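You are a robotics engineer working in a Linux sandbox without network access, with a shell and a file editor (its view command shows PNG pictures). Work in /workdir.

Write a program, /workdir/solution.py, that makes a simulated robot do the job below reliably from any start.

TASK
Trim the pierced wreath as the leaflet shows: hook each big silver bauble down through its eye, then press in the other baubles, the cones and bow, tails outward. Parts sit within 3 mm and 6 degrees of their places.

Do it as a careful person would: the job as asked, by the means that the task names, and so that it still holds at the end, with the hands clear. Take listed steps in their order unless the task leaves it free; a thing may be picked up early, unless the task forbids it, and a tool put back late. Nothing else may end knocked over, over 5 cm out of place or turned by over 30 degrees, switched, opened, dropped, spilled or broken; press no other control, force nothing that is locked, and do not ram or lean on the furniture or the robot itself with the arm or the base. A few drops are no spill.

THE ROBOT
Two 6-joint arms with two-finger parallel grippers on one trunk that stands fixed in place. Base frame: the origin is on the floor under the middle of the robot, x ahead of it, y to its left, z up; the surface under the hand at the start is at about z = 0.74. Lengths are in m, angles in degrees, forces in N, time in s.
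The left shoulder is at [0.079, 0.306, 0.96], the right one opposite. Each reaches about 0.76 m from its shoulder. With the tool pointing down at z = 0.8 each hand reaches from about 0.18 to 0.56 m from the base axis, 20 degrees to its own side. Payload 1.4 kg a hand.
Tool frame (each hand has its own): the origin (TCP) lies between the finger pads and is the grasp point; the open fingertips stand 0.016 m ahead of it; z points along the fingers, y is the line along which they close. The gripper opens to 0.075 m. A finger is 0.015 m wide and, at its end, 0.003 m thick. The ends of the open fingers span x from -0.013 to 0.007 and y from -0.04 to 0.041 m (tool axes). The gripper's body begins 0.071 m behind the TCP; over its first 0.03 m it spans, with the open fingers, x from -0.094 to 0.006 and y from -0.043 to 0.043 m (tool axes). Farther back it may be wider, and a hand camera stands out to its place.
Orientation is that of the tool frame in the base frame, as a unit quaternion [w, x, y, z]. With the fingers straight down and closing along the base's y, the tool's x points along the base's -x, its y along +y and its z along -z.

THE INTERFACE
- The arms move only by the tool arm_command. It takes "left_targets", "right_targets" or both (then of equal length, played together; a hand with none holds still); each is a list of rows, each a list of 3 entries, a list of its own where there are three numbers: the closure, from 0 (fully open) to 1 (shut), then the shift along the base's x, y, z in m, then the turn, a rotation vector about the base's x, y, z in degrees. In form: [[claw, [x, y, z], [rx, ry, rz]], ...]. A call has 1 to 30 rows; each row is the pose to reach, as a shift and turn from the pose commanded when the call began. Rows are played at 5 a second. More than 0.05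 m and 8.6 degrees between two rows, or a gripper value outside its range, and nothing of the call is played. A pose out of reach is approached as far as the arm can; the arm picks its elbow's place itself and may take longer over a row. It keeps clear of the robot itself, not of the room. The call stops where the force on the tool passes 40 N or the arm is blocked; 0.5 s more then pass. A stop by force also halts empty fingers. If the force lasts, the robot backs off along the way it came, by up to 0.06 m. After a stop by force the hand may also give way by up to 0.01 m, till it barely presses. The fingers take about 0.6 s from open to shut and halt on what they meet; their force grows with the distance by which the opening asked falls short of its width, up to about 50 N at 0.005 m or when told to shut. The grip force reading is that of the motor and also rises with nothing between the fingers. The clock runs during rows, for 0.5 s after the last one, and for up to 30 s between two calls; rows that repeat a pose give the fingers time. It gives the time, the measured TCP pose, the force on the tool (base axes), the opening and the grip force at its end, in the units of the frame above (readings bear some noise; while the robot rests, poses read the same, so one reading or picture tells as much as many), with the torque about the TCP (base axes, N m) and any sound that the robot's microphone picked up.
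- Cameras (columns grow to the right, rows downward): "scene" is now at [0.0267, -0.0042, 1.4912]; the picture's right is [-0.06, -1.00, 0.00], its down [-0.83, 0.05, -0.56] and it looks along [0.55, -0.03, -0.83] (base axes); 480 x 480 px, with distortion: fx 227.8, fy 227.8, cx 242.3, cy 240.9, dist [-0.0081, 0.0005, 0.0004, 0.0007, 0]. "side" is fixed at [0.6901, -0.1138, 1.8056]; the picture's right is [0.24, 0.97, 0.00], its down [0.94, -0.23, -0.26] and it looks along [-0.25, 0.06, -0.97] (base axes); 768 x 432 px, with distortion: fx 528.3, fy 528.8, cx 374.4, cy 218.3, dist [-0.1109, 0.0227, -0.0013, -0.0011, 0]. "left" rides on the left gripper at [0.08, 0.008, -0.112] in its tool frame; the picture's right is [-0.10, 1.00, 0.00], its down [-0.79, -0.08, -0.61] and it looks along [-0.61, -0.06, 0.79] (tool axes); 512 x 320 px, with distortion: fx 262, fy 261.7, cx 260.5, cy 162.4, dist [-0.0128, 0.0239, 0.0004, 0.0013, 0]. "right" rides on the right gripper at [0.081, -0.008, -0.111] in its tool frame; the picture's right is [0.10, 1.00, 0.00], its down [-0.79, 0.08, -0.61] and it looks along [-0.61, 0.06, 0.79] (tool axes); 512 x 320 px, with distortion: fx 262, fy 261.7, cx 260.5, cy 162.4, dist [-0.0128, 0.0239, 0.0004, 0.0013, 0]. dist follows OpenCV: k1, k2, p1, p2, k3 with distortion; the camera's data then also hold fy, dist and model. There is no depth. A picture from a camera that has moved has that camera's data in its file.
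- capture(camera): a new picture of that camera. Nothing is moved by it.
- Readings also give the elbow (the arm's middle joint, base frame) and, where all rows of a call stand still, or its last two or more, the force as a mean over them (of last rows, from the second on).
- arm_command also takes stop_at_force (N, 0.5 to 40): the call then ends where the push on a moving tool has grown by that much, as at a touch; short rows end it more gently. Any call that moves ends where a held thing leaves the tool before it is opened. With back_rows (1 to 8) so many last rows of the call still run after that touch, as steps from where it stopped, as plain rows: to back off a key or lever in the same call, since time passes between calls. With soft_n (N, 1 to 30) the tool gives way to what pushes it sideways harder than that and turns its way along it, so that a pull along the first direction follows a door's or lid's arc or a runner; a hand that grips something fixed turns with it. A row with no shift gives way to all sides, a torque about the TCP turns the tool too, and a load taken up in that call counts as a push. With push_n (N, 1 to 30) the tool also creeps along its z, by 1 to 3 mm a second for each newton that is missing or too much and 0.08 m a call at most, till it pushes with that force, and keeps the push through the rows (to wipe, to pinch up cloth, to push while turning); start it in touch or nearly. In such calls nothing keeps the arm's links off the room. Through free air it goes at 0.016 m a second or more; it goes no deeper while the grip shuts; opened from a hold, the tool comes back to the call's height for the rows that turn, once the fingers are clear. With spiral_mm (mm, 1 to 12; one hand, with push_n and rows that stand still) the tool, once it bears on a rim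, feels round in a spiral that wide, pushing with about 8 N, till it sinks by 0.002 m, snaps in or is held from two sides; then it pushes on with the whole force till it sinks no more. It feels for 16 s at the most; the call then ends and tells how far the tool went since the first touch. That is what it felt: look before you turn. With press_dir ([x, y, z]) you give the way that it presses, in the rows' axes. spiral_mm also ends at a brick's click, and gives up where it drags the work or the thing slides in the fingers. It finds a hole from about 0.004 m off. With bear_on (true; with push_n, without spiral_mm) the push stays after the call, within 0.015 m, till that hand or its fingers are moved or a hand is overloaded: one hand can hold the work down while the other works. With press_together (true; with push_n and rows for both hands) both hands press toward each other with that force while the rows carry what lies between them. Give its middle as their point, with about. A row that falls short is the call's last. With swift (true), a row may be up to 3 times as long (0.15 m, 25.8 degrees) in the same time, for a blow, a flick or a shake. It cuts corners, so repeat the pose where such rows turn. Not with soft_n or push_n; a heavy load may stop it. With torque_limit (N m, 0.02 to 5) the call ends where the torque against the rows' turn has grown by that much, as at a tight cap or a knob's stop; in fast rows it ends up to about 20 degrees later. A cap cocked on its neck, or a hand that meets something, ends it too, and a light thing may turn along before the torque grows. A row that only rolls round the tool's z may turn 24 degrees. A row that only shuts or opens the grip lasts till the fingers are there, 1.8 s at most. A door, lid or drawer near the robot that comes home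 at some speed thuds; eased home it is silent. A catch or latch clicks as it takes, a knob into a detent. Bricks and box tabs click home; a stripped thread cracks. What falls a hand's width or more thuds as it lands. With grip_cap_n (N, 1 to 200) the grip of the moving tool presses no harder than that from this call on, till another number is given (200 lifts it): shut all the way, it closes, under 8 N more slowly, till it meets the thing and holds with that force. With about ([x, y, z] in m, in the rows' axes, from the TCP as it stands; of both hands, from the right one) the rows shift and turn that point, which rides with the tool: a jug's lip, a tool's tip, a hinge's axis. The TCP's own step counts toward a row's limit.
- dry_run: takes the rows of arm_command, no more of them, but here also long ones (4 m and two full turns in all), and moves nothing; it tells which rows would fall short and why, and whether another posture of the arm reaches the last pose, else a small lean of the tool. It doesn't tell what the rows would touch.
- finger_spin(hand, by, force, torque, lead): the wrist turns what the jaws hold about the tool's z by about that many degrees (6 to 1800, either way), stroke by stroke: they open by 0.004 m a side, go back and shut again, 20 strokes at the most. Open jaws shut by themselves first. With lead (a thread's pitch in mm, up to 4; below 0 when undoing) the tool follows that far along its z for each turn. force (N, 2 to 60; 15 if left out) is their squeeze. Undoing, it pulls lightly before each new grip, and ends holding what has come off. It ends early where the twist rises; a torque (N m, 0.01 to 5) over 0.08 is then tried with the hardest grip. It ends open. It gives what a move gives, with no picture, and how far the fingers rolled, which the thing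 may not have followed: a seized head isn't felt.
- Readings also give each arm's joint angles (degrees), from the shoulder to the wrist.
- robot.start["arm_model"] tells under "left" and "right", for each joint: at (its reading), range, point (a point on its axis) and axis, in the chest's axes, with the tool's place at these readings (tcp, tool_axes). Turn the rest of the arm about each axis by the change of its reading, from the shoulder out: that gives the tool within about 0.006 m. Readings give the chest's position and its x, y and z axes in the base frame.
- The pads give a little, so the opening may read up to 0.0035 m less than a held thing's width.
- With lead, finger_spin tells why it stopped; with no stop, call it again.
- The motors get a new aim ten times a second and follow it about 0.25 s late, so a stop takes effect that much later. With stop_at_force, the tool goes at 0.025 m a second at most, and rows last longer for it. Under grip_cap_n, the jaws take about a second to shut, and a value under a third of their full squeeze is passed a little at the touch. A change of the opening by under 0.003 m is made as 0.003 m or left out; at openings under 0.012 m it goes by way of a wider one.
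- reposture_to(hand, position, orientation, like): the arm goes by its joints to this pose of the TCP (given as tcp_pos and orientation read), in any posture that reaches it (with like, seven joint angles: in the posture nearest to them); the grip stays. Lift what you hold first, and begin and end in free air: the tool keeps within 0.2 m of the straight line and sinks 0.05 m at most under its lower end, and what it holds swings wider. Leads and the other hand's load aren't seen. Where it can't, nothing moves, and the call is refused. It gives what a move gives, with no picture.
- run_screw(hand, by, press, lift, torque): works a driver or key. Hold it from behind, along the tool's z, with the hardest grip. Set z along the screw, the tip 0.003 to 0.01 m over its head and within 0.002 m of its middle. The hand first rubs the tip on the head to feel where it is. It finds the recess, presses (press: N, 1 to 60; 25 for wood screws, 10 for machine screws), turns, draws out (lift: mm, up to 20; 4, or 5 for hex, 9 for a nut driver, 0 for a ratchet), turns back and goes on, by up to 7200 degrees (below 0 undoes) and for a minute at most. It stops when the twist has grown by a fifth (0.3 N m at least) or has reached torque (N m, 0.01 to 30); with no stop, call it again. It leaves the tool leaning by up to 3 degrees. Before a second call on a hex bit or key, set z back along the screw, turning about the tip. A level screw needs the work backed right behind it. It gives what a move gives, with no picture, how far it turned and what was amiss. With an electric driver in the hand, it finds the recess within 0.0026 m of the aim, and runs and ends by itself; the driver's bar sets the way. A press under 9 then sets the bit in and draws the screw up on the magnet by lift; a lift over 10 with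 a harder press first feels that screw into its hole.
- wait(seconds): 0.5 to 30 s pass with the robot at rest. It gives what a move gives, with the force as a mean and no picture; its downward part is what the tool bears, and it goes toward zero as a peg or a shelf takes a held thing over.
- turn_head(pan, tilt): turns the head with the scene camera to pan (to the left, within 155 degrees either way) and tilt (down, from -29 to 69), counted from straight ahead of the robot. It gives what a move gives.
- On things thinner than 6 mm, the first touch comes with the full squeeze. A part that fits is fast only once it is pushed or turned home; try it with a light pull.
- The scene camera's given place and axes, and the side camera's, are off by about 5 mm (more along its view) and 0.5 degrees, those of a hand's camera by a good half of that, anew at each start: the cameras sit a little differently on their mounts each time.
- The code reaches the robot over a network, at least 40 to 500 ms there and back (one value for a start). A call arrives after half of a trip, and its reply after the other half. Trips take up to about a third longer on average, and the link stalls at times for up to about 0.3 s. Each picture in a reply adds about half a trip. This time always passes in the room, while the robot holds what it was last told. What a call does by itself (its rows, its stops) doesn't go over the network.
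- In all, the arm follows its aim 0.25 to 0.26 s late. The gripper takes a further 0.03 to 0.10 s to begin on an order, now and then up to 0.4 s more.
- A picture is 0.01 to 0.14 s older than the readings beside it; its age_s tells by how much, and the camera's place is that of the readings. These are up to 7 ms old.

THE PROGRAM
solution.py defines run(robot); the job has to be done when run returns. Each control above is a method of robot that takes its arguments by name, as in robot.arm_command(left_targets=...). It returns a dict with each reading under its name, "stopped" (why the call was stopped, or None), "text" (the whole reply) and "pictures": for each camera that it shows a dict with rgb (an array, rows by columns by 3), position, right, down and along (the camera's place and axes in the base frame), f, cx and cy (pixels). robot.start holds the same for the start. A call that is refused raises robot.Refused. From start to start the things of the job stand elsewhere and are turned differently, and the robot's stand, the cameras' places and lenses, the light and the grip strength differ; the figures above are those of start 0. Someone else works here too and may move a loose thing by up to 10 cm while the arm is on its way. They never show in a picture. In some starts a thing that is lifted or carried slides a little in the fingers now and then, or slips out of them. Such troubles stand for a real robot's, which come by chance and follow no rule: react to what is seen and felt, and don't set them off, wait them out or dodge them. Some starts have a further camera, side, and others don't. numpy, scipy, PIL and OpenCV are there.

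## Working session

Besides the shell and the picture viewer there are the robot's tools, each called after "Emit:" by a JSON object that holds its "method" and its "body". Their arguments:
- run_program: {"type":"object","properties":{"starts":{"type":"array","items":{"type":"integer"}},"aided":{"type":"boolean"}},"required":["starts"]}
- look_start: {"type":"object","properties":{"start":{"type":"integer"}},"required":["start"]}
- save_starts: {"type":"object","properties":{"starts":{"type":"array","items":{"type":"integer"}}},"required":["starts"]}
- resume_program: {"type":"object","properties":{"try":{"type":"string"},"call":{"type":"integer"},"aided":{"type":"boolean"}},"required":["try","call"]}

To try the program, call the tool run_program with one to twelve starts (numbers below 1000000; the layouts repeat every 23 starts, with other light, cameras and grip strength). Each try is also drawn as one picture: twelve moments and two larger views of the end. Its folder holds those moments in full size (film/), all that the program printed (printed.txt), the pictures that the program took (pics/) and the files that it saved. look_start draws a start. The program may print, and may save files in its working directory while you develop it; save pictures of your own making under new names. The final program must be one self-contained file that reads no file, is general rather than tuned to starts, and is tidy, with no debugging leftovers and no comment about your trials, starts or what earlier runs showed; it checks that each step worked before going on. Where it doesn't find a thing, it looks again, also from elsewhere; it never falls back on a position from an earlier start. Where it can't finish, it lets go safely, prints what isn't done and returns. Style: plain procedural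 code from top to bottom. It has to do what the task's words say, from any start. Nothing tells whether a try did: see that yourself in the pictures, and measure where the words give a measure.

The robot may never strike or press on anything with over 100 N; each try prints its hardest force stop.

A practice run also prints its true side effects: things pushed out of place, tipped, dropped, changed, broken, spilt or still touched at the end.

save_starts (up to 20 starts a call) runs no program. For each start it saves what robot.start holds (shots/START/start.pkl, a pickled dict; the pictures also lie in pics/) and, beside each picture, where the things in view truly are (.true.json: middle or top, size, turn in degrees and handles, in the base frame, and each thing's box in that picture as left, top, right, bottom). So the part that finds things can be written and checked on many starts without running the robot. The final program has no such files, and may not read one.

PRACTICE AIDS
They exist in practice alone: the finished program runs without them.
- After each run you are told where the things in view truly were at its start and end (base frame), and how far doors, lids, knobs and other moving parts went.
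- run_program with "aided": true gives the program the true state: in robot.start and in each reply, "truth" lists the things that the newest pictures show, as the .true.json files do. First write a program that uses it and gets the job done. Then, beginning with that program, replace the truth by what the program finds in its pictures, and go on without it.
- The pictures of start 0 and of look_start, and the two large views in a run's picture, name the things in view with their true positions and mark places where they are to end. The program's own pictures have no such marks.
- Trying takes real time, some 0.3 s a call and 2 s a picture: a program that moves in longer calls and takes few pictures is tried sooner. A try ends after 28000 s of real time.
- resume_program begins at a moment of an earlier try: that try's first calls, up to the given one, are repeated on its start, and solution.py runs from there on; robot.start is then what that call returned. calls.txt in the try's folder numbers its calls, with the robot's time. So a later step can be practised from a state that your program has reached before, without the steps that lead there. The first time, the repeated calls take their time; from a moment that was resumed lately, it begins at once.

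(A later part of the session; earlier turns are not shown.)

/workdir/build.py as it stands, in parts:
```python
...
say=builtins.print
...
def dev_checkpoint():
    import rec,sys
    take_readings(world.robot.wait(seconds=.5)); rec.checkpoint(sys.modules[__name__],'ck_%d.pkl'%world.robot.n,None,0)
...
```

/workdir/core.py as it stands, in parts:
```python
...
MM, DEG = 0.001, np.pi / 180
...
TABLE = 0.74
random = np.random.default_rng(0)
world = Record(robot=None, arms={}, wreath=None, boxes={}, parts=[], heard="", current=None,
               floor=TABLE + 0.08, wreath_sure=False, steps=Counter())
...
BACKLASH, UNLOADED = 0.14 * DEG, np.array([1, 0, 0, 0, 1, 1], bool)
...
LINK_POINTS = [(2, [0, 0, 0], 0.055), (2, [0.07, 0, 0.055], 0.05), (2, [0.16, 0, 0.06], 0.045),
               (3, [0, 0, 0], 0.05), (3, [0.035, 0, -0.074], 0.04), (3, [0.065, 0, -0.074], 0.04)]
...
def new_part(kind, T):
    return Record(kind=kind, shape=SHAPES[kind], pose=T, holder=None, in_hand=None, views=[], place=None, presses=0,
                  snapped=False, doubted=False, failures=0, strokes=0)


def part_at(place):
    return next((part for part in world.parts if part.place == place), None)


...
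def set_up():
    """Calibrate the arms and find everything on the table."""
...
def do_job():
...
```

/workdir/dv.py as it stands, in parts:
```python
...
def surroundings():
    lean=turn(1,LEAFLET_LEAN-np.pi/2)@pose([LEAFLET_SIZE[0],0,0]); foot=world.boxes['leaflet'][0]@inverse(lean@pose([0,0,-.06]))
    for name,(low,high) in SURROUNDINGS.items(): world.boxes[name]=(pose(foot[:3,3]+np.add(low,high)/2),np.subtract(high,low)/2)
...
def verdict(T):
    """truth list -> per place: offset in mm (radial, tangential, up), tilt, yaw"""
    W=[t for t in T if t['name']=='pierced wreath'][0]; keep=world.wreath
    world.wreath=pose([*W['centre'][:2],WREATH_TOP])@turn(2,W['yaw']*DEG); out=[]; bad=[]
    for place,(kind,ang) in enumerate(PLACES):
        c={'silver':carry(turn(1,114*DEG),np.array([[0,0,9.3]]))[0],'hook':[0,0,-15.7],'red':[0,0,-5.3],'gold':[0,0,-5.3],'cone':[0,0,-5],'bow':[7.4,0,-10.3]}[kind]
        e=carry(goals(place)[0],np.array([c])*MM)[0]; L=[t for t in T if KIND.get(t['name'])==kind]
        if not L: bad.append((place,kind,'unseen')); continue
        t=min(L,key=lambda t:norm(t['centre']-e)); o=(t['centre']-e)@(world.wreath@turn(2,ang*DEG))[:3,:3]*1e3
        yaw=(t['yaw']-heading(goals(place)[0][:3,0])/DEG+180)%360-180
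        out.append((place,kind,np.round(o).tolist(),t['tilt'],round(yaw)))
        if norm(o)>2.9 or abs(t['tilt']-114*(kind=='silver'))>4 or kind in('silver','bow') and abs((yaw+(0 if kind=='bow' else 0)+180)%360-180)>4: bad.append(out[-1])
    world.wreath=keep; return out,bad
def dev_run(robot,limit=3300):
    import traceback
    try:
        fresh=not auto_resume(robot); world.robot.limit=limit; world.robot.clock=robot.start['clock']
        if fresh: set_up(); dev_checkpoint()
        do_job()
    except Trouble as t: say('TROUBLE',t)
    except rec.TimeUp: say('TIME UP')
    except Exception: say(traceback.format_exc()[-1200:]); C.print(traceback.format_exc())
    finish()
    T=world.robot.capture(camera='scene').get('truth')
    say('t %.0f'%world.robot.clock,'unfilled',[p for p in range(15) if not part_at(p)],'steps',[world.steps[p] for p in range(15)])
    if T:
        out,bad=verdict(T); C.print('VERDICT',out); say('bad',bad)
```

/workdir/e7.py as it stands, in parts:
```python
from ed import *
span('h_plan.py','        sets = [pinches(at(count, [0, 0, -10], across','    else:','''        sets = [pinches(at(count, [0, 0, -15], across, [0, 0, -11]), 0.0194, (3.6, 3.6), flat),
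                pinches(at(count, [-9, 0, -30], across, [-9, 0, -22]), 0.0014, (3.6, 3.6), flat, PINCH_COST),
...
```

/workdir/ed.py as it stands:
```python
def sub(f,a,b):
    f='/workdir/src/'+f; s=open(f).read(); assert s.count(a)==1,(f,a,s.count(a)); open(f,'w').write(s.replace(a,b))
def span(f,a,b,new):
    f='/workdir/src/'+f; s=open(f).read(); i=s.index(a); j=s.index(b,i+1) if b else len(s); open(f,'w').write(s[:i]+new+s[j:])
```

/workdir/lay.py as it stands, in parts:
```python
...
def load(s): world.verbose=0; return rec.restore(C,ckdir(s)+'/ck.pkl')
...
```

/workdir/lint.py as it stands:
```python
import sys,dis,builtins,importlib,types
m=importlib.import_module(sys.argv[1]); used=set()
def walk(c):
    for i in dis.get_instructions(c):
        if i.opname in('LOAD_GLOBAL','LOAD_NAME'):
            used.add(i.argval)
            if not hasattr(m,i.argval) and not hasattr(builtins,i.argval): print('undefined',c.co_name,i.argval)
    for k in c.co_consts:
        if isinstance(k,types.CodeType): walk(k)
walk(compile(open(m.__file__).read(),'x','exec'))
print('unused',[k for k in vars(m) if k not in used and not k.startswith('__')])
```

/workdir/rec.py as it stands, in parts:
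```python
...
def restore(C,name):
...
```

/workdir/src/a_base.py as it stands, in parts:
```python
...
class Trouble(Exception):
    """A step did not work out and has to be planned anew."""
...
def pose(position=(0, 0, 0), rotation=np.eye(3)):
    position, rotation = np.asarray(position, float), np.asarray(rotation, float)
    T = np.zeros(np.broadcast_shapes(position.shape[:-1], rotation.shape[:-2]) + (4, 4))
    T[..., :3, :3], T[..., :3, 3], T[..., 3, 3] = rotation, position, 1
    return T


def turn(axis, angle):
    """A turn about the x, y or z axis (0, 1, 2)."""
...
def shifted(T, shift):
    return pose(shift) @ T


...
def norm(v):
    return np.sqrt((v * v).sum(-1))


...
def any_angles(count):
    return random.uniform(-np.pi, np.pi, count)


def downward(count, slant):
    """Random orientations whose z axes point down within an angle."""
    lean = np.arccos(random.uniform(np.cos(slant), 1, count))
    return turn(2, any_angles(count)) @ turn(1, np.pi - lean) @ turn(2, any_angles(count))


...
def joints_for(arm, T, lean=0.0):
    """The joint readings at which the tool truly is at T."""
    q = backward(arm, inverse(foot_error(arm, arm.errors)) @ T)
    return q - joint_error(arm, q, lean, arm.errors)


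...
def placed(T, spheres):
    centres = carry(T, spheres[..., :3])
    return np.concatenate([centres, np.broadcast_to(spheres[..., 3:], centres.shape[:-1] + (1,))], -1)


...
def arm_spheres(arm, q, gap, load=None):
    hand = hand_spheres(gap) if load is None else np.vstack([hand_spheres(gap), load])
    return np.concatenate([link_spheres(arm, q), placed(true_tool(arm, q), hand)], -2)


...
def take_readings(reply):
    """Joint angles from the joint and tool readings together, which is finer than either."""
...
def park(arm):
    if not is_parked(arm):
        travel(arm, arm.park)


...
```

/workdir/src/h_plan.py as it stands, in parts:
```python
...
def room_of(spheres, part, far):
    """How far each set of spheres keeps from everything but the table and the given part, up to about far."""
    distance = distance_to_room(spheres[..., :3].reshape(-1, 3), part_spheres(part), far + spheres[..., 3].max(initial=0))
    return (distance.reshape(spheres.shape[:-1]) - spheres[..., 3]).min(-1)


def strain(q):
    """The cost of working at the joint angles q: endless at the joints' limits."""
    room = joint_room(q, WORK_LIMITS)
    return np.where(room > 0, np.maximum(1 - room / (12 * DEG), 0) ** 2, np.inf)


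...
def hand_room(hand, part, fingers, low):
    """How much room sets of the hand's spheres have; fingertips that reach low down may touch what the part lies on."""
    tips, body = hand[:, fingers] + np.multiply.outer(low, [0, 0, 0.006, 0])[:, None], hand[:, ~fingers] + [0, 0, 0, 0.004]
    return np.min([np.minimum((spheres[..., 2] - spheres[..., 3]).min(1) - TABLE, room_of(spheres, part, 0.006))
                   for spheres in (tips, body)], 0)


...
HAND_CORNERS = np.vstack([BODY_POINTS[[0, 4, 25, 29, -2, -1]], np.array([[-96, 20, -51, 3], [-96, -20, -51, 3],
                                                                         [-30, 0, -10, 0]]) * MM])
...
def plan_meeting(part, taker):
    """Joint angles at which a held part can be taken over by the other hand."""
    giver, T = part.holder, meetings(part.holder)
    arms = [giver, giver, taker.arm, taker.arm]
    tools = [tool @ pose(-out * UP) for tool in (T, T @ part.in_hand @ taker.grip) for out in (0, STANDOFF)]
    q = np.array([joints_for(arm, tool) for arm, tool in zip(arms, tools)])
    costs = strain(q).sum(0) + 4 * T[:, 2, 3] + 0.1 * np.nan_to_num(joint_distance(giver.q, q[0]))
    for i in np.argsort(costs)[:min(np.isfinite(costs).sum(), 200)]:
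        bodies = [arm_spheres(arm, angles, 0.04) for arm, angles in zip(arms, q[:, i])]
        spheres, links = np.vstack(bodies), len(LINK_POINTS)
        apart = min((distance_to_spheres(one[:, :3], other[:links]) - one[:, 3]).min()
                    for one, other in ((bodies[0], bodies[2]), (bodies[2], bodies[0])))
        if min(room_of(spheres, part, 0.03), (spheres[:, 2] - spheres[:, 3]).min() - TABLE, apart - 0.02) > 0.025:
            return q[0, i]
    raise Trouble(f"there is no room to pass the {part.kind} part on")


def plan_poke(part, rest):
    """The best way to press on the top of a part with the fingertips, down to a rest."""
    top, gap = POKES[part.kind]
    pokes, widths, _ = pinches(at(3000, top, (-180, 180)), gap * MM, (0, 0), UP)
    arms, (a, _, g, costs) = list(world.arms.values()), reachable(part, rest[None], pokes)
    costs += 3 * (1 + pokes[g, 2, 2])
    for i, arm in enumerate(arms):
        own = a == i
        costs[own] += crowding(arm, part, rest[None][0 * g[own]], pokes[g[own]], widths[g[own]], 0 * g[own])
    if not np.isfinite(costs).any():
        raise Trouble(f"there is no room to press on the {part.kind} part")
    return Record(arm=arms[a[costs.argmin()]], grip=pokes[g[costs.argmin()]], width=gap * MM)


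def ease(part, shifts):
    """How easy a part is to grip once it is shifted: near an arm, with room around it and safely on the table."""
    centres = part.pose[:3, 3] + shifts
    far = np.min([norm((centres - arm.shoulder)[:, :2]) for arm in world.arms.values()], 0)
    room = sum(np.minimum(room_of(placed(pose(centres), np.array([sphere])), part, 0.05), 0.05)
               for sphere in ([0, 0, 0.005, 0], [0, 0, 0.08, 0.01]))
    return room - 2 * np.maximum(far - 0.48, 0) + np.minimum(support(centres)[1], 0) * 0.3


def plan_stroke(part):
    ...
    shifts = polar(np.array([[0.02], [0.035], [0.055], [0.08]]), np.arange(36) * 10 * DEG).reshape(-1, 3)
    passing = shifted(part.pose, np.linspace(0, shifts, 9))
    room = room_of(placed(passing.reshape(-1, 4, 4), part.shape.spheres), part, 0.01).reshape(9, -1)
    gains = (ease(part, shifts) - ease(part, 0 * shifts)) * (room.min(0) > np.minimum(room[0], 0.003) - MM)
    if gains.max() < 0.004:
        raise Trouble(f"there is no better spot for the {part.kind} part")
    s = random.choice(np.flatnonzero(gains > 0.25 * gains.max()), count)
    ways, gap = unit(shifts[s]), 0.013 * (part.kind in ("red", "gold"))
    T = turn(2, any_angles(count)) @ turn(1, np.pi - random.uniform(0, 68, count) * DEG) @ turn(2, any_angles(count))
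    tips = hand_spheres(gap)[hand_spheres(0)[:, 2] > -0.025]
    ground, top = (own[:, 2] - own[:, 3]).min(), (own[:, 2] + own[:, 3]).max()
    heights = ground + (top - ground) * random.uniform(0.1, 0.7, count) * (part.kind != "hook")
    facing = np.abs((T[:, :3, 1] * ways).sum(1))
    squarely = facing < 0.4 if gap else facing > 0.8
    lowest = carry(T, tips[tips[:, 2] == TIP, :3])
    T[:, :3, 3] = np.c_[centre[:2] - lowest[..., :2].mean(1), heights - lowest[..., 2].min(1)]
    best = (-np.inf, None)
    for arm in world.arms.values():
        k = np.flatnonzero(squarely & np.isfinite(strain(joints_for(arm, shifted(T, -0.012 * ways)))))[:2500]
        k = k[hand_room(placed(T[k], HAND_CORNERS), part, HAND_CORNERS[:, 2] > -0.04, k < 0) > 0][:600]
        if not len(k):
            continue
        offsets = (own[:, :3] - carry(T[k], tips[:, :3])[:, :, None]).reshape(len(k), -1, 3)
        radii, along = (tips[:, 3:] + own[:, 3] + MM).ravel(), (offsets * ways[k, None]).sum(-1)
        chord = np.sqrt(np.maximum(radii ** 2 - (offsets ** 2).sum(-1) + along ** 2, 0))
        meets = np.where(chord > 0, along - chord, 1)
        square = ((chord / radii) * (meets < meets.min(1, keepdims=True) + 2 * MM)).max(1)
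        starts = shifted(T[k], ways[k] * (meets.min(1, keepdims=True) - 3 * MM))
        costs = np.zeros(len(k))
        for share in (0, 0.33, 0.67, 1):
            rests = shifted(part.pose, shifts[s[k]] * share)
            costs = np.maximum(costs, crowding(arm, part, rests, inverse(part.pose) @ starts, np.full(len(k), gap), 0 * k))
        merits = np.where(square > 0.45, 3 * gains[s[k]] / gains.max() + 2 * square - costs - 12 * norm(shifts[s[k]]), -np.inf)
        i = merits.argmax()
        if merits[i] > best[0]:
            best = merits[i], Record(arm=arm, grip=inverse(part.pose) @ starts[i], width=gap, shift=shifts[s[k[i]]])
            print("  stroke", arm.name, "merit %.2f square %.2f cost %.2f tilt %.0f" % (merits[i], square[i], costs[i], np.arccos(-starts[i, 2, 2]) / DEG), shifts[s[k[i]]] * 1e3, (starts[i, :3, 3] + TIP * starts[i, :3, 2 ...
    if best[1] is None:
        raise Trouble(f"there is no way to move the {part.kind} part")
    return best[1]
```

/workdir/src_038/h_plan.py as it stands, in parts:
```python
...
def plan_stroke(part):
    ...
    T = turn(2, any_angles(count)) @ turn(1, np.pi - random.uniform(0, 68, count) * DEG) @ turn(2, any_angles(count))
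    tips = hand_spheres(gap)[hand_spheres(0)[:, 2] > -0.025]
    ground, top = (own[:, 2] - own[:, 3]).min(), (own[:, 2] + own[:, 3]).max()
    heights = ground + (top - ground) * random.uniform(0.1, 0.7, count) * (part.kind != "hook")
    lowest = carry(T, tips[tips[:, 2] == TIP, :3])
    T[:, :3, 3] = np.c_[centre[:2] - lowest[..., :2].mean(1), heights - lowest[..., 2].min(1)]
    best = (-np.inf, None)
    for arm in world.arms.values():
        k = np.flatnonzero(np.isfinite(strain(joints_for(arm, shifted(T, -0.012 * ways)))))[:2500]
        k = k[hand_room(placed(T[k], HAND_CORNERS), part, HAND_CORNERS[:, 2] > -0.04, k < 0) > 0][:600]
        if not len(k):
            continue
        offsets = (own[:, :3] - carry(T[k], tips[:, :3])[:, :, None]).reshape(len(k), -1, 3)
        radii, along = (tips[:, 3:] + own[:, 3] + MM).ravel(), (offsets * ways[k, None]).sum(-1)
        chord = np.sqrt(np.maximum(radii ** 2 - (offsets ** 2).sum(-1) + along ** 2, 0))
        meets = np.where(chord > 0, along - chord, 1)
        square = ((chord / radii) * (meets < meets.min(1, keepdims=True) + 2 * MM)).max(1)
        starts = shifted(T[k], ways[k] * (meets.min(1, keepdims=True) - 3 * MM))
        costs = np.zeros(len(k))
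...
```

```bash
cd /workdir && cat > e1.py <<'E'
from ed import *
span('h_plan.py','    for i in np.argsort(costs)[:min(np.isfinite(costs).sum(), 200)]:','def plan_poke','''    some = np.argsort(costs)[:min(np.isfinite(costs).sum(), 800)]
    bodies = [arm_spheres(arm, angles[some], 0.04) for arm, angles in zip(arms, q)]
    spheres = np.concatenate(bodies, 1)
    apart = np.min([(norm(one[:, :, None, :3] - other[:, None, :len(LINK_POINTS), :3]) - one[:, :, None, 3]
                     - other[:, None, :len(LINK_POINTS), 3]).min((1, 2)) for one, other in (bodies[::2], bodies[2::-2])], 0)
    room = np.min([room_of(spheres, part, 0.03), (spheres[..., 2] - spheres[..., 3]).min(1) - TABLE, apart - 0.015], 0)
    if room.max(initial=0) < 0.018:
        raise Trouble(f"there is no room to pass the {part.kind} part on")
    return q[0, some[np.argmin(costs[some] + 300 * np.maximum(0.03 - room, 0))]]


''')
sub('h_plan.py','''    room = sum(np.minimum(room_of(placed(pose(centres), np.array([sphere])), part, 0.05), 0.05)
               for sphere in ([0, 0, 0.005, 0], [0, 0, 0.08, 0.01]))''','''    room = sum(np.minimum(room_of(placed(pose(centres), np.array([[0, 0, height, 0]])), part, enough), enough)
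               for height, enough in ((0.005, 0.05), (0.11, 0.11)))''')
sub('h_plan.py','''    T = turn(2, any_angles(count)) @ turn(1, np.pi - random.uniform(0, 68, count) * DEG) @ turn(2, any_angles(count))
''','''    T = downward(count, 68 * DEG)
''')
sub('h_plan.py','''    squarely = facing < 0.4 if gap else facing > 0.8
''','''    squarely = 1 - facing if gap else facing
''')
sub('h_plan.py','''k = np.flatnonzero(squarely & np.isfinite(strain(joints_for(arm, shifted(T, -0.012 * ways)))))[:2500]
        k = k[hand_room(placed(T[k], HAND_CORNERS), part, HAND_CORNERS[:, 2] > -0.04, k < 0) > 0][:600]''',
'''k = np.flatnonzero(np.isfinite(strain(joints_for(arm, shifted(T, -0.012 * ways)))))
        k = k[hand_room(placed(T[k], HAND_CORNERS), part, HAND_CORNERS[:, 2] > -0.04, k < 0) > 0]
        k = k[np.argsort(random.uniform(0, 1, len(k)) - squarely[k])[:700]]''')
sub('h_plan.py','3 * gains[s[k]] / gains.max() + 2 * square - costs - 12 * norm(shifts[s[k]]), -np.inf)','''3 * gains[s[k]] / gains.max() + 2 * square + 3 * squarely[k] - costs
                          - 12 * norm(shifts[s[k]]), -np.inf)''')
E
python3 e1.py && python3 build.py && python3 lint.py core
python3 - <<'E'
s=open('/workdir/dv.py').read()
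s=s.replace("or kind in('silver','bow') and abs((yaw+(0 if kind=='bow' else 0)+180)%360-180)>4","or kind in('silver','bow') and abs((yaw-90+180)%360-180)>4")
s=s.replace("""        if fresh: set_up(); dev_checkpoint()
        do_job()""","""        if fresh and not (skip and skip_set_up(robot)): set_up(); dev_checkpoint()
        (job or do_job)()""").replace("def dev_run(robot,limit=3300):","""def skip_set_up(robot):
    import os,glob,re
    s=int(re.search(r'start(\\d+)',os.getcwd()).group(1))
    F=sorted(glob.glob(f'/workdir/runs/037_start{s}/ck_*.pkl'),key=lambda f:int(re.search(r'ck_(\\d+)',f).group(1)))[:1]+glob.glob(f'/workdir/runs/031_start{s}/ck.pkl')+glob.glob(f'/workdir/runs/030_start{s}/ck.pkl')
    if not F: return False
    f=F[0]; rec.restore(C,f); world.robot.n=0
    if f.endswith('/ck.pkl'): world.boxes.update(pickle.load(open('/workdir/v/boards.pkl','rb'))[s%23])
    if 'wall' not in world.boxes: surroundings()
    for a in world.arms.values(): a.q=None; a.claw=0.0; a.way=np.zeros(6); a.lean=np.zeros(6); a.leads=np.zeros((3,6)); a.lag_bias=a.lag_bias*~UNLOADED
    for p in world.parts:
        for k,x in vars(new_part(p.kind,p.pose)).items(): vars(p).setdefault(k,x)
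    take_readings(robot.start); world.floor=TABLE+.06
    for a in world.arms.values(): park(a)
    world.floor=TABLE; return True
def dev_run(robot,limit=3300,skip=True,job=None):""")
s=s.replace("say('bad',bad)","say('bad',[b for b in bad if part_at(b[0])])")
open('/workdir/dv.py','w').write(s)
E
(python3 t42.py 6,10,13 hook 8 > v/o1.txt 2>&1 &) ; timeout 560 python3 t42.py 16,17,0,21 hook 8 > v/o2.txt 2>&1; sleep 5; cat v/o1.txt v/o2.txt
```

```text
unused ['run', 'say']
6 5 hook [0.77 0.41] noplanatstart0atgoal9944   1s
6 5 hook [0.71 0.4 ] noplanatstart0atgoal10055   1s
6 5 hook [0.63 0.41] noplanatstart0atgoal10180   1s
10 3 hook [0.26 0.15] noplanatstart0atgoal36060   2s
10 3 hook [0.28 0.14] noplanatstart0atgoal35693   2s
10 3 hook [0.26 0.1 ] noplanatstart0atgoal36730   2s
13 3 hook [ 0.18 -0.09] noplanatstart0atgoal37471   2s
13 3 FAILED there is no way to move the hook part
13 5 hook [0.58 0.23] 8.35[(L,19,31,1.9),(put,0,31,1.9),(R,19,4,1.0),(L,8,pass,1.5),(put,0,31,2.1)]   3s
17 5 hook [0.21 0.33] noplanatstart0atgoal22401   2s
17 5 hook [0.23 0.41] noplanatstart0atgoal22796   2s
17 5 hook [0.26 0.4 ] noplanatstart0atgoal23238   2s
17 5 FAILED there is no better spot for the hook part
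0 4 hook [0.65 0.18] noplanatstart0atgoal36110   2s
21 3 hook [0.44 0.14] noplanatstart0atgoal28854   2s
21 4 hook [0.35 0.15] noplanatstart0atgoal37308   2s
21 5 hook [0.64 0.24] 9.53[(L,19,37,2.5),(put,0,37,2.2),(R,19,6,1.1),(L,8,pass,1.5),(put,0,52,2.2)]   1s
```

```bash
cd /workdir && cat > solution.py <<'EOF'
import sys
sys.path.insert(0, '/workdir')
import dv
def run(robot):
    dv.dev_run(robot, limit=1100)
EOF
python3 build.py && python3 lint.py core; cat dv.py; wc -l src/*.py
```

```text
unused ['run', 'say']
# helpers for the physical tests
import sys,time,pickle; sys.path.insert(0,'/workdir')
import core as C, rec
from core import *
np.set_printoptions(precision=2,suppress=True,linewidth=200)
KIND={'big eyed bauble':'silver','beaded wreath hook':'hook','capless red bauble':'red','capless gold bauble':'gold','stemmed pine cone':'cone','velvet bow':'bow'}
N=dict(silver=3,hook=3,red=3,gold=3,cone=2,bow=1)
def setup():
    start_arms()
    for a in world.arms.values(): park(a)
    find_leaflet(glance_at_wreath())
    for k in range(3):
        try: V=calibrate(); break
        except Trouble as t:
            print(t)
            for a in world.arms.values(): park(a)
    S=[look()]
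    for a in world.arms.values():
        s=survey(a); S+=s; park(a); find_board(a.name,S[0],s)
    world.floor=TABLE; V=S[1:]
    for k in N:
        c,m=likely_centres(SHAPES[k],V); F=[]
        for p,x in list(zip(c,m))[:N[k]+4]:
            part=new_part(k,pose(p)); W=best_views(V,p)
            if W: f=search_part(part,W,p); part.pose=f.pose; F.append((share_met(f)+x*.5,part))
        got=[]
        for x,p in sorted(F,key=lambda r:-r[0]):
            if len(got)<N[k] and all(norm(p.pose[:3,3]-o.pose[:3,3])>.02 for o in got): got.append(p); print(k,p.pose[:3,3]*1e3,'%.2f'%x)
        world.parts+=got
    take_readings(world.robot.wait(seconds=.5))
    rec.checkpoint(C,'ck.pkl',S); print('calls',world.robot.n)
def resume(robot,d,name='ck.pkl'):
    x=rec.restore(C,f'/workdir/runs/{d}/{name}')
    for a in world.arms.values(): a.lean=getattr(a,'lean',np.zeros(6)); a.leads=getattr(a,'leads',np.zeros((3,6))); a.lag_bias=a.lag_bias*~UNLOADED
    for p in world.parts:
        for k,x in vars(new_part(p.kind,p.pose)).items(): vars(p).setdefault(k,x)
    take_readings(robot.start); return x
def tr(kind,p):
    T=[t for t in world.robot.truth or [] if KIND.get(t['name'])==kind]
    if not T: return None
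    t=min(T,key=lambda t:norm(np.array(t['centre'])-p)); return t['centre'],round(t['yaw'],1),t['tilt']
def inspect(part,arms,n=3):
    part.views=[]
    for k in range(n): look_closely(part,arms)
    f=search_part(part,part.views,part.pose[:3,3]); part.pose=f.pose
    print('seen',part.kind,part.pose[:3,3]*1e3,'z',part.pose[:3,2],'x',part.pose[:3,0],f.met,f.expected,tr(part.kind,part.pose[:3,3]))
def nearest(kind,p): return min((x for x in world.parts if x.kind==kind),key=lambda x:norm(x.pose[:2,3]-p[:2]))
def show(arm,t=''):
    print(t,'tool',tool_of(arm)[:3,3]*1e3,'F',arm.force,'lag',(arm.aim-arm.q)/DEG,'gap %.1f'%(arm.gap*1e3),arm.grip_force,world.heard.replace('None','').split()); world.heard=''
def compare():
    """lists the parts against the truth of the newest scene picture"""
    T=world.robot.capture(camera='scene').get('truth') or []
    world.truth0=T; out=[]
    for t in T:
        k=KIND.get(t['name'])
        if k:
            d=[norm(p.pose[:3,3]-t['centre']) for p in world.parts if p.kind==k]
            if not d or min(d)>.022: out.append(('MISSED',k,t['centre']))
    say('parts',len(world.parts),'seen',len(T)-1,out)
def surroundings():
    lean=turn(1,LEAFLET_LEAN-np.pi/2)@pose([LEAFLET_SIZE[0],0,0]); foot=world.boxes['leaflet'][0]@inverse(lean@pose([0,0,-.06]))
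    for name,(low,high) in SURROUNDINGS.items(): world.boxes[name]=(pose(foot[:3,3]+np.add(low,high)/2),np.subtract(high,low)/2)
def auto_resume(robot):
    """finds the checkpoint that belongs to the moment resumed; False at a fresh start"""
    import os,glob,re
    world.robot=rec.Rec(robot); t=robot.start['clock']
    if t<5: return False
    s=int(re.search(r'start(\d+)',os.getcwd()).group(1)); best=[]
    for f in glob.glob(f'/workdir/runs/*_start{s}/ck*.pkl'):
        d=os.path.dirname(f); m=re.search(r'ck_(\d+)',f)
        if not os.path.exists(d+'/calls.txt'): continue
        L=open(d+'/calls.txt').read().splitlines(); n=int(m.group(1)) if m else len(L)
        if n<=len(L): best.append((abs(float(L[n-1].split()[1])-t),f))
    dt,f=min(best); say('resumed',f,dt); resume(robot,f.split('/')[-2],f.split('/')[-1])
    if f.endswith('/ck.pkl'): world.boxes.update(pickle.load(open('/workdir/v/boards.pkl','rb'))[s%23])
    if 'wall' not in world.boxes: surroundings()
    return True
def one_thread():
    import ctypes,glob,os
    for f in glob.glob(os.path.dirname(np.__file__)+'.libs/*openblas*'):
        L=ctypes.CDLL(f)
        for n in ('scipy_openblas_set_num_threads64_','openblas_set_num_threads64_','openblas_set_num_threads'):
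            if hasattr(L,n): getattr(L,n)(1)
    cv2.setNumThreads(1)
one_thread()

def verdict(T):
    """truth list -> per place: offset in mm (radial, tangential, up), tilt, yaw"""
    W=[t for t in T if t['name']=='pierced wreath'][0]; keep=world.wreath
    world.wreath=pose([*W['centre'][:2],WREATH_TOP])@turn(2,W['yaw']*DEG); out=[]; bad=[]
    for place,(kind,ang) in enumerate(PLACES):
        c={'silver':carry(turn(1,114*DEG),np.array([[0,0,9.3]]))[0],'hook':[0,0,-15.7],'red':[0,0,-5.3],'gold':[0,0,-5.3],'cone':[0,0,-5],'bow':[7.4,0,-10.3]}[kind]
        e=carry(goals(place)[0],np.array([c])*MM)[0]; L=[t for t in T if KIND.get(t['name'])==kind]
        if not L: bad.append((place,kind,'unseen')); continue
        t=min(L,key=lambda t:norm(t['centre']-e)); o=(t['centre']-e)@(world.wreath@turn(2,ang*DEG))[:3,:3]*1e3
        yaw=(t['yaw']-heading(goals(place)[0][:3,0])/DEG+180)%360-180
        out.append((place,kind,np.round(o).tolist(),t['tilt'],round(yaw)))
        if norm(o)>2.9 or abs(t['tilt']-114*(kind=='silver'))>4 or kind in('silver','bow') and abs((yaw-90+180)%360-180)>4: bad.append(out[-1])
    world.wreath=keep; return out,bad
def skip_set_up(robot):
    import os,glob,re
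    s=int(re.search(r'start(\d+)',os.getcwd()).group(1))
    F=sorted(glob.glob(f'/workdir/runs/037_start{s}/ck_*.pkl'),key=lambda f:int(re.search(r'ck_(\d+)',f).group(1)))[:1]+glob.glob(f'/workdir/runs/031_start{s}/ck.pkl')+glob.glob(f'/workdir/runs/030_start{s}/ck.pkl')
    if not F: return False
    f=F[0]; rec.restore(C,f); world.robot.n=0
    if f.endswith('/ck.pkl'): world.boxes.update(pickle.load(open('/workdir/v/boards.pkl','rb'))[s%23])
    if 'wall' not in world.boxes: surroundings()
    for a in world.arms.values(): a.q=None; a.claw=0.0; a.way=np.zeros(6); a.lean=np.zeros(6); a.leads=np.zeros((3,6)); a.lag_bias=a.lag_bias*~UNLOADED
    for p in world.parts:
        for k,x in vars(new_part(p.kind,p.pose)).items(): vars(p).setdefault(k,x)
    take_readings(robot.start); world.floor=TABLE+.06
    for a in world.arms.values(): park(a)
    world.floor=TABLE; return True
def dev_run(robot,limit=3300,skip=True,job=None):
    import traceback
    try:
        fresh=not auto_resume(robot); world.robot.limit=limit; world.robot.clock=robot.start['clock']
        if fresh and not (skip and skip_set_up(robot)): set_up(); dev_checkpoint()
        (job or do_job)()
    except Trouble as t: say('TROUBLE',t)
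    except rec.TimeUp: say('TIME UP')
    except Exception: say(traceback.format_exc()[-1200:]); C.print(traceback.format_exc())
    finish()
    T=world.robot.capture(camera='scene').get('truth')
    say('t %.0f'%world.robot.clock,'unfilled',[p for p in range(15) if not part_at(p)],'steps',[world.steps[p] for p in range(15)])
    if T:
        out,bad=verdict(T); C.print('VERDICT',out); say('bad',[b for b in bad if part_at(b[0])])
   494 src/a_base.py
   449 src/b_wreath.py
    75 src/c_room.py
    97 src/d_shapes.py
   248 src/e_fit.py
   183 src/f_find.py
   122 src/g_hands.py
   453 src/h_plan.py
   440 src/i_carry.py
   209 src/j_job.py
  2770 total
```

```bash
cd /workdir && cat src/j_job.py
```

```text
# ---------------------------------------------------------------- the job

def set_up():
    """Calibrate the arms and find everything on the table."""
    start_arms()
    for attempts_left in range(3, -1, -1):
        try:
            for arm in world.arms.values():
                park(arm)
            find_leaflet(glance_at_wreath())
            calibrate()
            break
        except Trouble as trouble:
            print(trouble)
            if not attempts_left:
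                raise
    search_table(world.arms.values())


def stands_in(part, place):
    """Whether a part stands in the hole of a place, at whatever depth."""
    mouth = carry(world.wreath, polar(HOLE_CIRCLE, PLACES[place][1] * DEG)[None])
    if part.kind == "silver":
        return norm(part.pose[:3, 3] - goals(place)[0, :3, 3]) < 4 * MM
    along = carry(inverse(part.pose), mouth)[0] - part.shape.marks[0]
    return part.pose[2, 2] > np.cos(25 * DEG) and norm(along[:2]) < 4 * MM and along[2] > MM


def off_seat(part, place):
    """How far a part is from its place sideways and in height, whichever way it is turned."""
    local = carry(inverse(world.wreath), part.pose[None, :3, 3])[0] - polar(HOLE_CIRCLE, PLACES[place][1] * DEG)
    return np.abs([norm(local[:2]), local[2]] - np.array(SEATS[part.kind])[::2] * MM)


def is_fast(part, place):
    """Whether a part has been pressed or hooked into a place, so that the wreath would come along with it."""
    fixed = part_at(place + 3) if part.kind == "silver" else part.presses or part.snapped
    return bool(fixed) and off_seat(part, place).max() < 4 * MM


def is_home(part, place):
    off = difference(part.pose, nearest_goal(part, place))
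    if part.kind == "silver":
        return norm(off[:3]) < 3 * MM and norm(off[3:]) < (5 if is_fast(part, place) else 3) * DEG
    seated = is_fast(part, place) and (part.snapped or off_seat(part, place)[1] < 2 * MM)
    return seated and (part.kind != "bow" or abs(off[5]) < 3.5 * DEG)


def is_lying(part):
    """Whether a part lies loose on the table or a board, not in a hole."""
    spheres = placed(part.pose, part.shape.spheres)
    return not is_on_wreath(part.pose) and (spheres[:, 2] - spheres[:, 3]).min() > support(part.pose[None, :3, 3])[0][0] - 3 * MM


def free_parts(place):
    """The parts that may go to a place: of its kind and not in another place of that kind."""
    kind = PLACES[place][0]
    others = [other for other, (host, _) in enumerate(PLACES) if host == kind != "silver" and other != place]
    return [part for part in world.parts if part.kind == kind and part.place is None
            and (part.holder or not any(stands_in(part, other) for other in others))]


def choose_part(place):
    """The part to go on with for a place: the one in hand, else the nearest that has not given trouble."""
    kind, goal = PLACES[place][0], goals(place)[0]
    if missing(kind) and not any(part.holder or part.failures < 5 for part in free_parts(place)):
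        world.steps[place] += 3
        search_table(world.arms.values())
    if not free_parts(place):
        raise Trouble(f"no {kind} part is to be found")
    return min(free_parts(place), key=lambda part: (part.holder is None, not stands_in(part, place), part.failures // 5,
                                                    part is not world.current, norm(part.pose[:3, 3] - goal[:3, 3])))


def find_way(part, place):
    """The next leg toward a place, or None; the grips are drawn by chance, so a second search may find one."""
    return plan(part, goals(place)) or plan(part, goals(place))


def go_on_with_held(part, place):
    if leg := not has_slipped(part) and find_way(part, place):
        put(part, leg, place)
    else:
        set_down(part)


def advance(place):
    """Take the next step toward filling a place."""
    part = world.current = choose_part(place)
    if part.holder:
        return go_on_with_held(part, place)
    if not examine(part):
        forget(part)
        adopt_parts(part.views, 2)
        raise Trouble(f"the {part.kind} part is not where it was")
    off, fast = difference(part.pose, nearest_goal(part, place)), is_fast(part, place)
    print("  off", off * np.repeat([1e3, 1 / DEG], 3), stands_in(part, place), fast)  #D
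    dev_mark("seen", part, part.pose)  #D
    if is_home(part, place):
        part.place = place
        return
    pressable = part.kind != "silver" and (fast or stands_in(part, place) and part.presses < 2)
    if pressable and abs(off[5]) < 3.5 * DEG:
        return poke(part, place)
    check_neighbours(part)
    leg = find_way(part, place)
    if is_lying(part) and part.strokes < 3 and (leg is None or part.failures > 2 + part.strokes):
        part.strokes += 1
        return rake(part)
    turnable = leg and leg.home and stands_in(part, place) and norm(off[3:]) < 40 * DEG and (fast or part.presses < 2)
    if leg is None or fast and not turnable:
        raise Trouble(f"there is no way to bring the {part.kind} part to its place")
    correction = take(part, leg)
    if turnable:
        return turn_home(part, leg, place, correction)
    lift(part, leg)
    put(part, leg, place)


def fill(place, patience):
    """Work on a place till its part is home or so many steps have been spent on it."""
    while not part_at(place) and world.steps[place] < patience and (PLACES[place][0] != "hook" or part_at(place - 3)):
        print("STEP place", place, "n", world.robot.n, "t %.0f" % world.robot.clock)  #D
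        world.steps[place] += 1
        try:
            try:
                advance(place)
                world.wreath_sure = False
            except WreathLost as trouble:
                print(trouble)
                find_wreath_again()
        except Trouble as trouble:
            print(trouble)
            if world.current:
                world.current.failures += 1
        dev_checkpoint()  #D
    free_hands()
    for part in world.parts:
        part.views = []


def free_hands():
    """Set down whatever is held, or let it go where it is if there is no way to a free spot."""
    for part in world.parts:
        for way in (set_down, set_down, set_down, let_go):
            try:
                if part.holder:
                    way(part)
            except Trouble as trouble:
                print(trouble)


def inspect():
    """Look over the wreath; a part that does not show as it should has to be looked at closely."""
    views = []
    for arm in [*world.arms.values()] * 2:
        views.append(look_at_wreath(arm, 0.24, 0.34))
        register(views[-1])
    for part in world.parts:
        if part.place is not None:
            home = nearest_goal(part, part.place)
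            fit = fit_part(part, views, home, spring(1.5 * MM, 3 * DEG), (4, 3, 2, 2))
            off = difference(fit.pose, home)
            print("  inspect", part.place, part.kind, off * np.repeat([1e3, 1 / DEG], 3), fit.met, fit.expected)  #D
            if fit.met.sum() < 0.35 * fit.expected.sum() or norm(off[:3]) > 3 * MM or norm(off[3:]) > 5 * DEG:
                part.place = None


def trim(count, patiences=(12, 20)):
    """Fill the first so many places in their order, and go over those again that are left."""
    for patience in patiences:
        for place in range(count):
            fill(place, patience)


def do_job():
    for count in (3, 6, len(PLACES)):
        trim(count)
    try:
        inspect()
    except WreathLost:
        find_wreath_again()
        inspect()
    trim(len(PLACES), [24])


def run(robot):
    world.robot = robot
    try:
        set_up()
        do_job()
    except Trouble as trouble:
        print(trouble)
    finish()


def finish():
    """Get the hands clear and tell what is left undone."""
    free_hands()
    for arm in world.arms.values():
        try:
            park(arm)
        except Trouble as trouble:
            print(trouble)
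    for place, (kind, angle) in enumerate(PLACES):
        if not part_at(place):
            print(f"Not done: the {kind} part at {angle:.0f} degrees on the wreath.")
```

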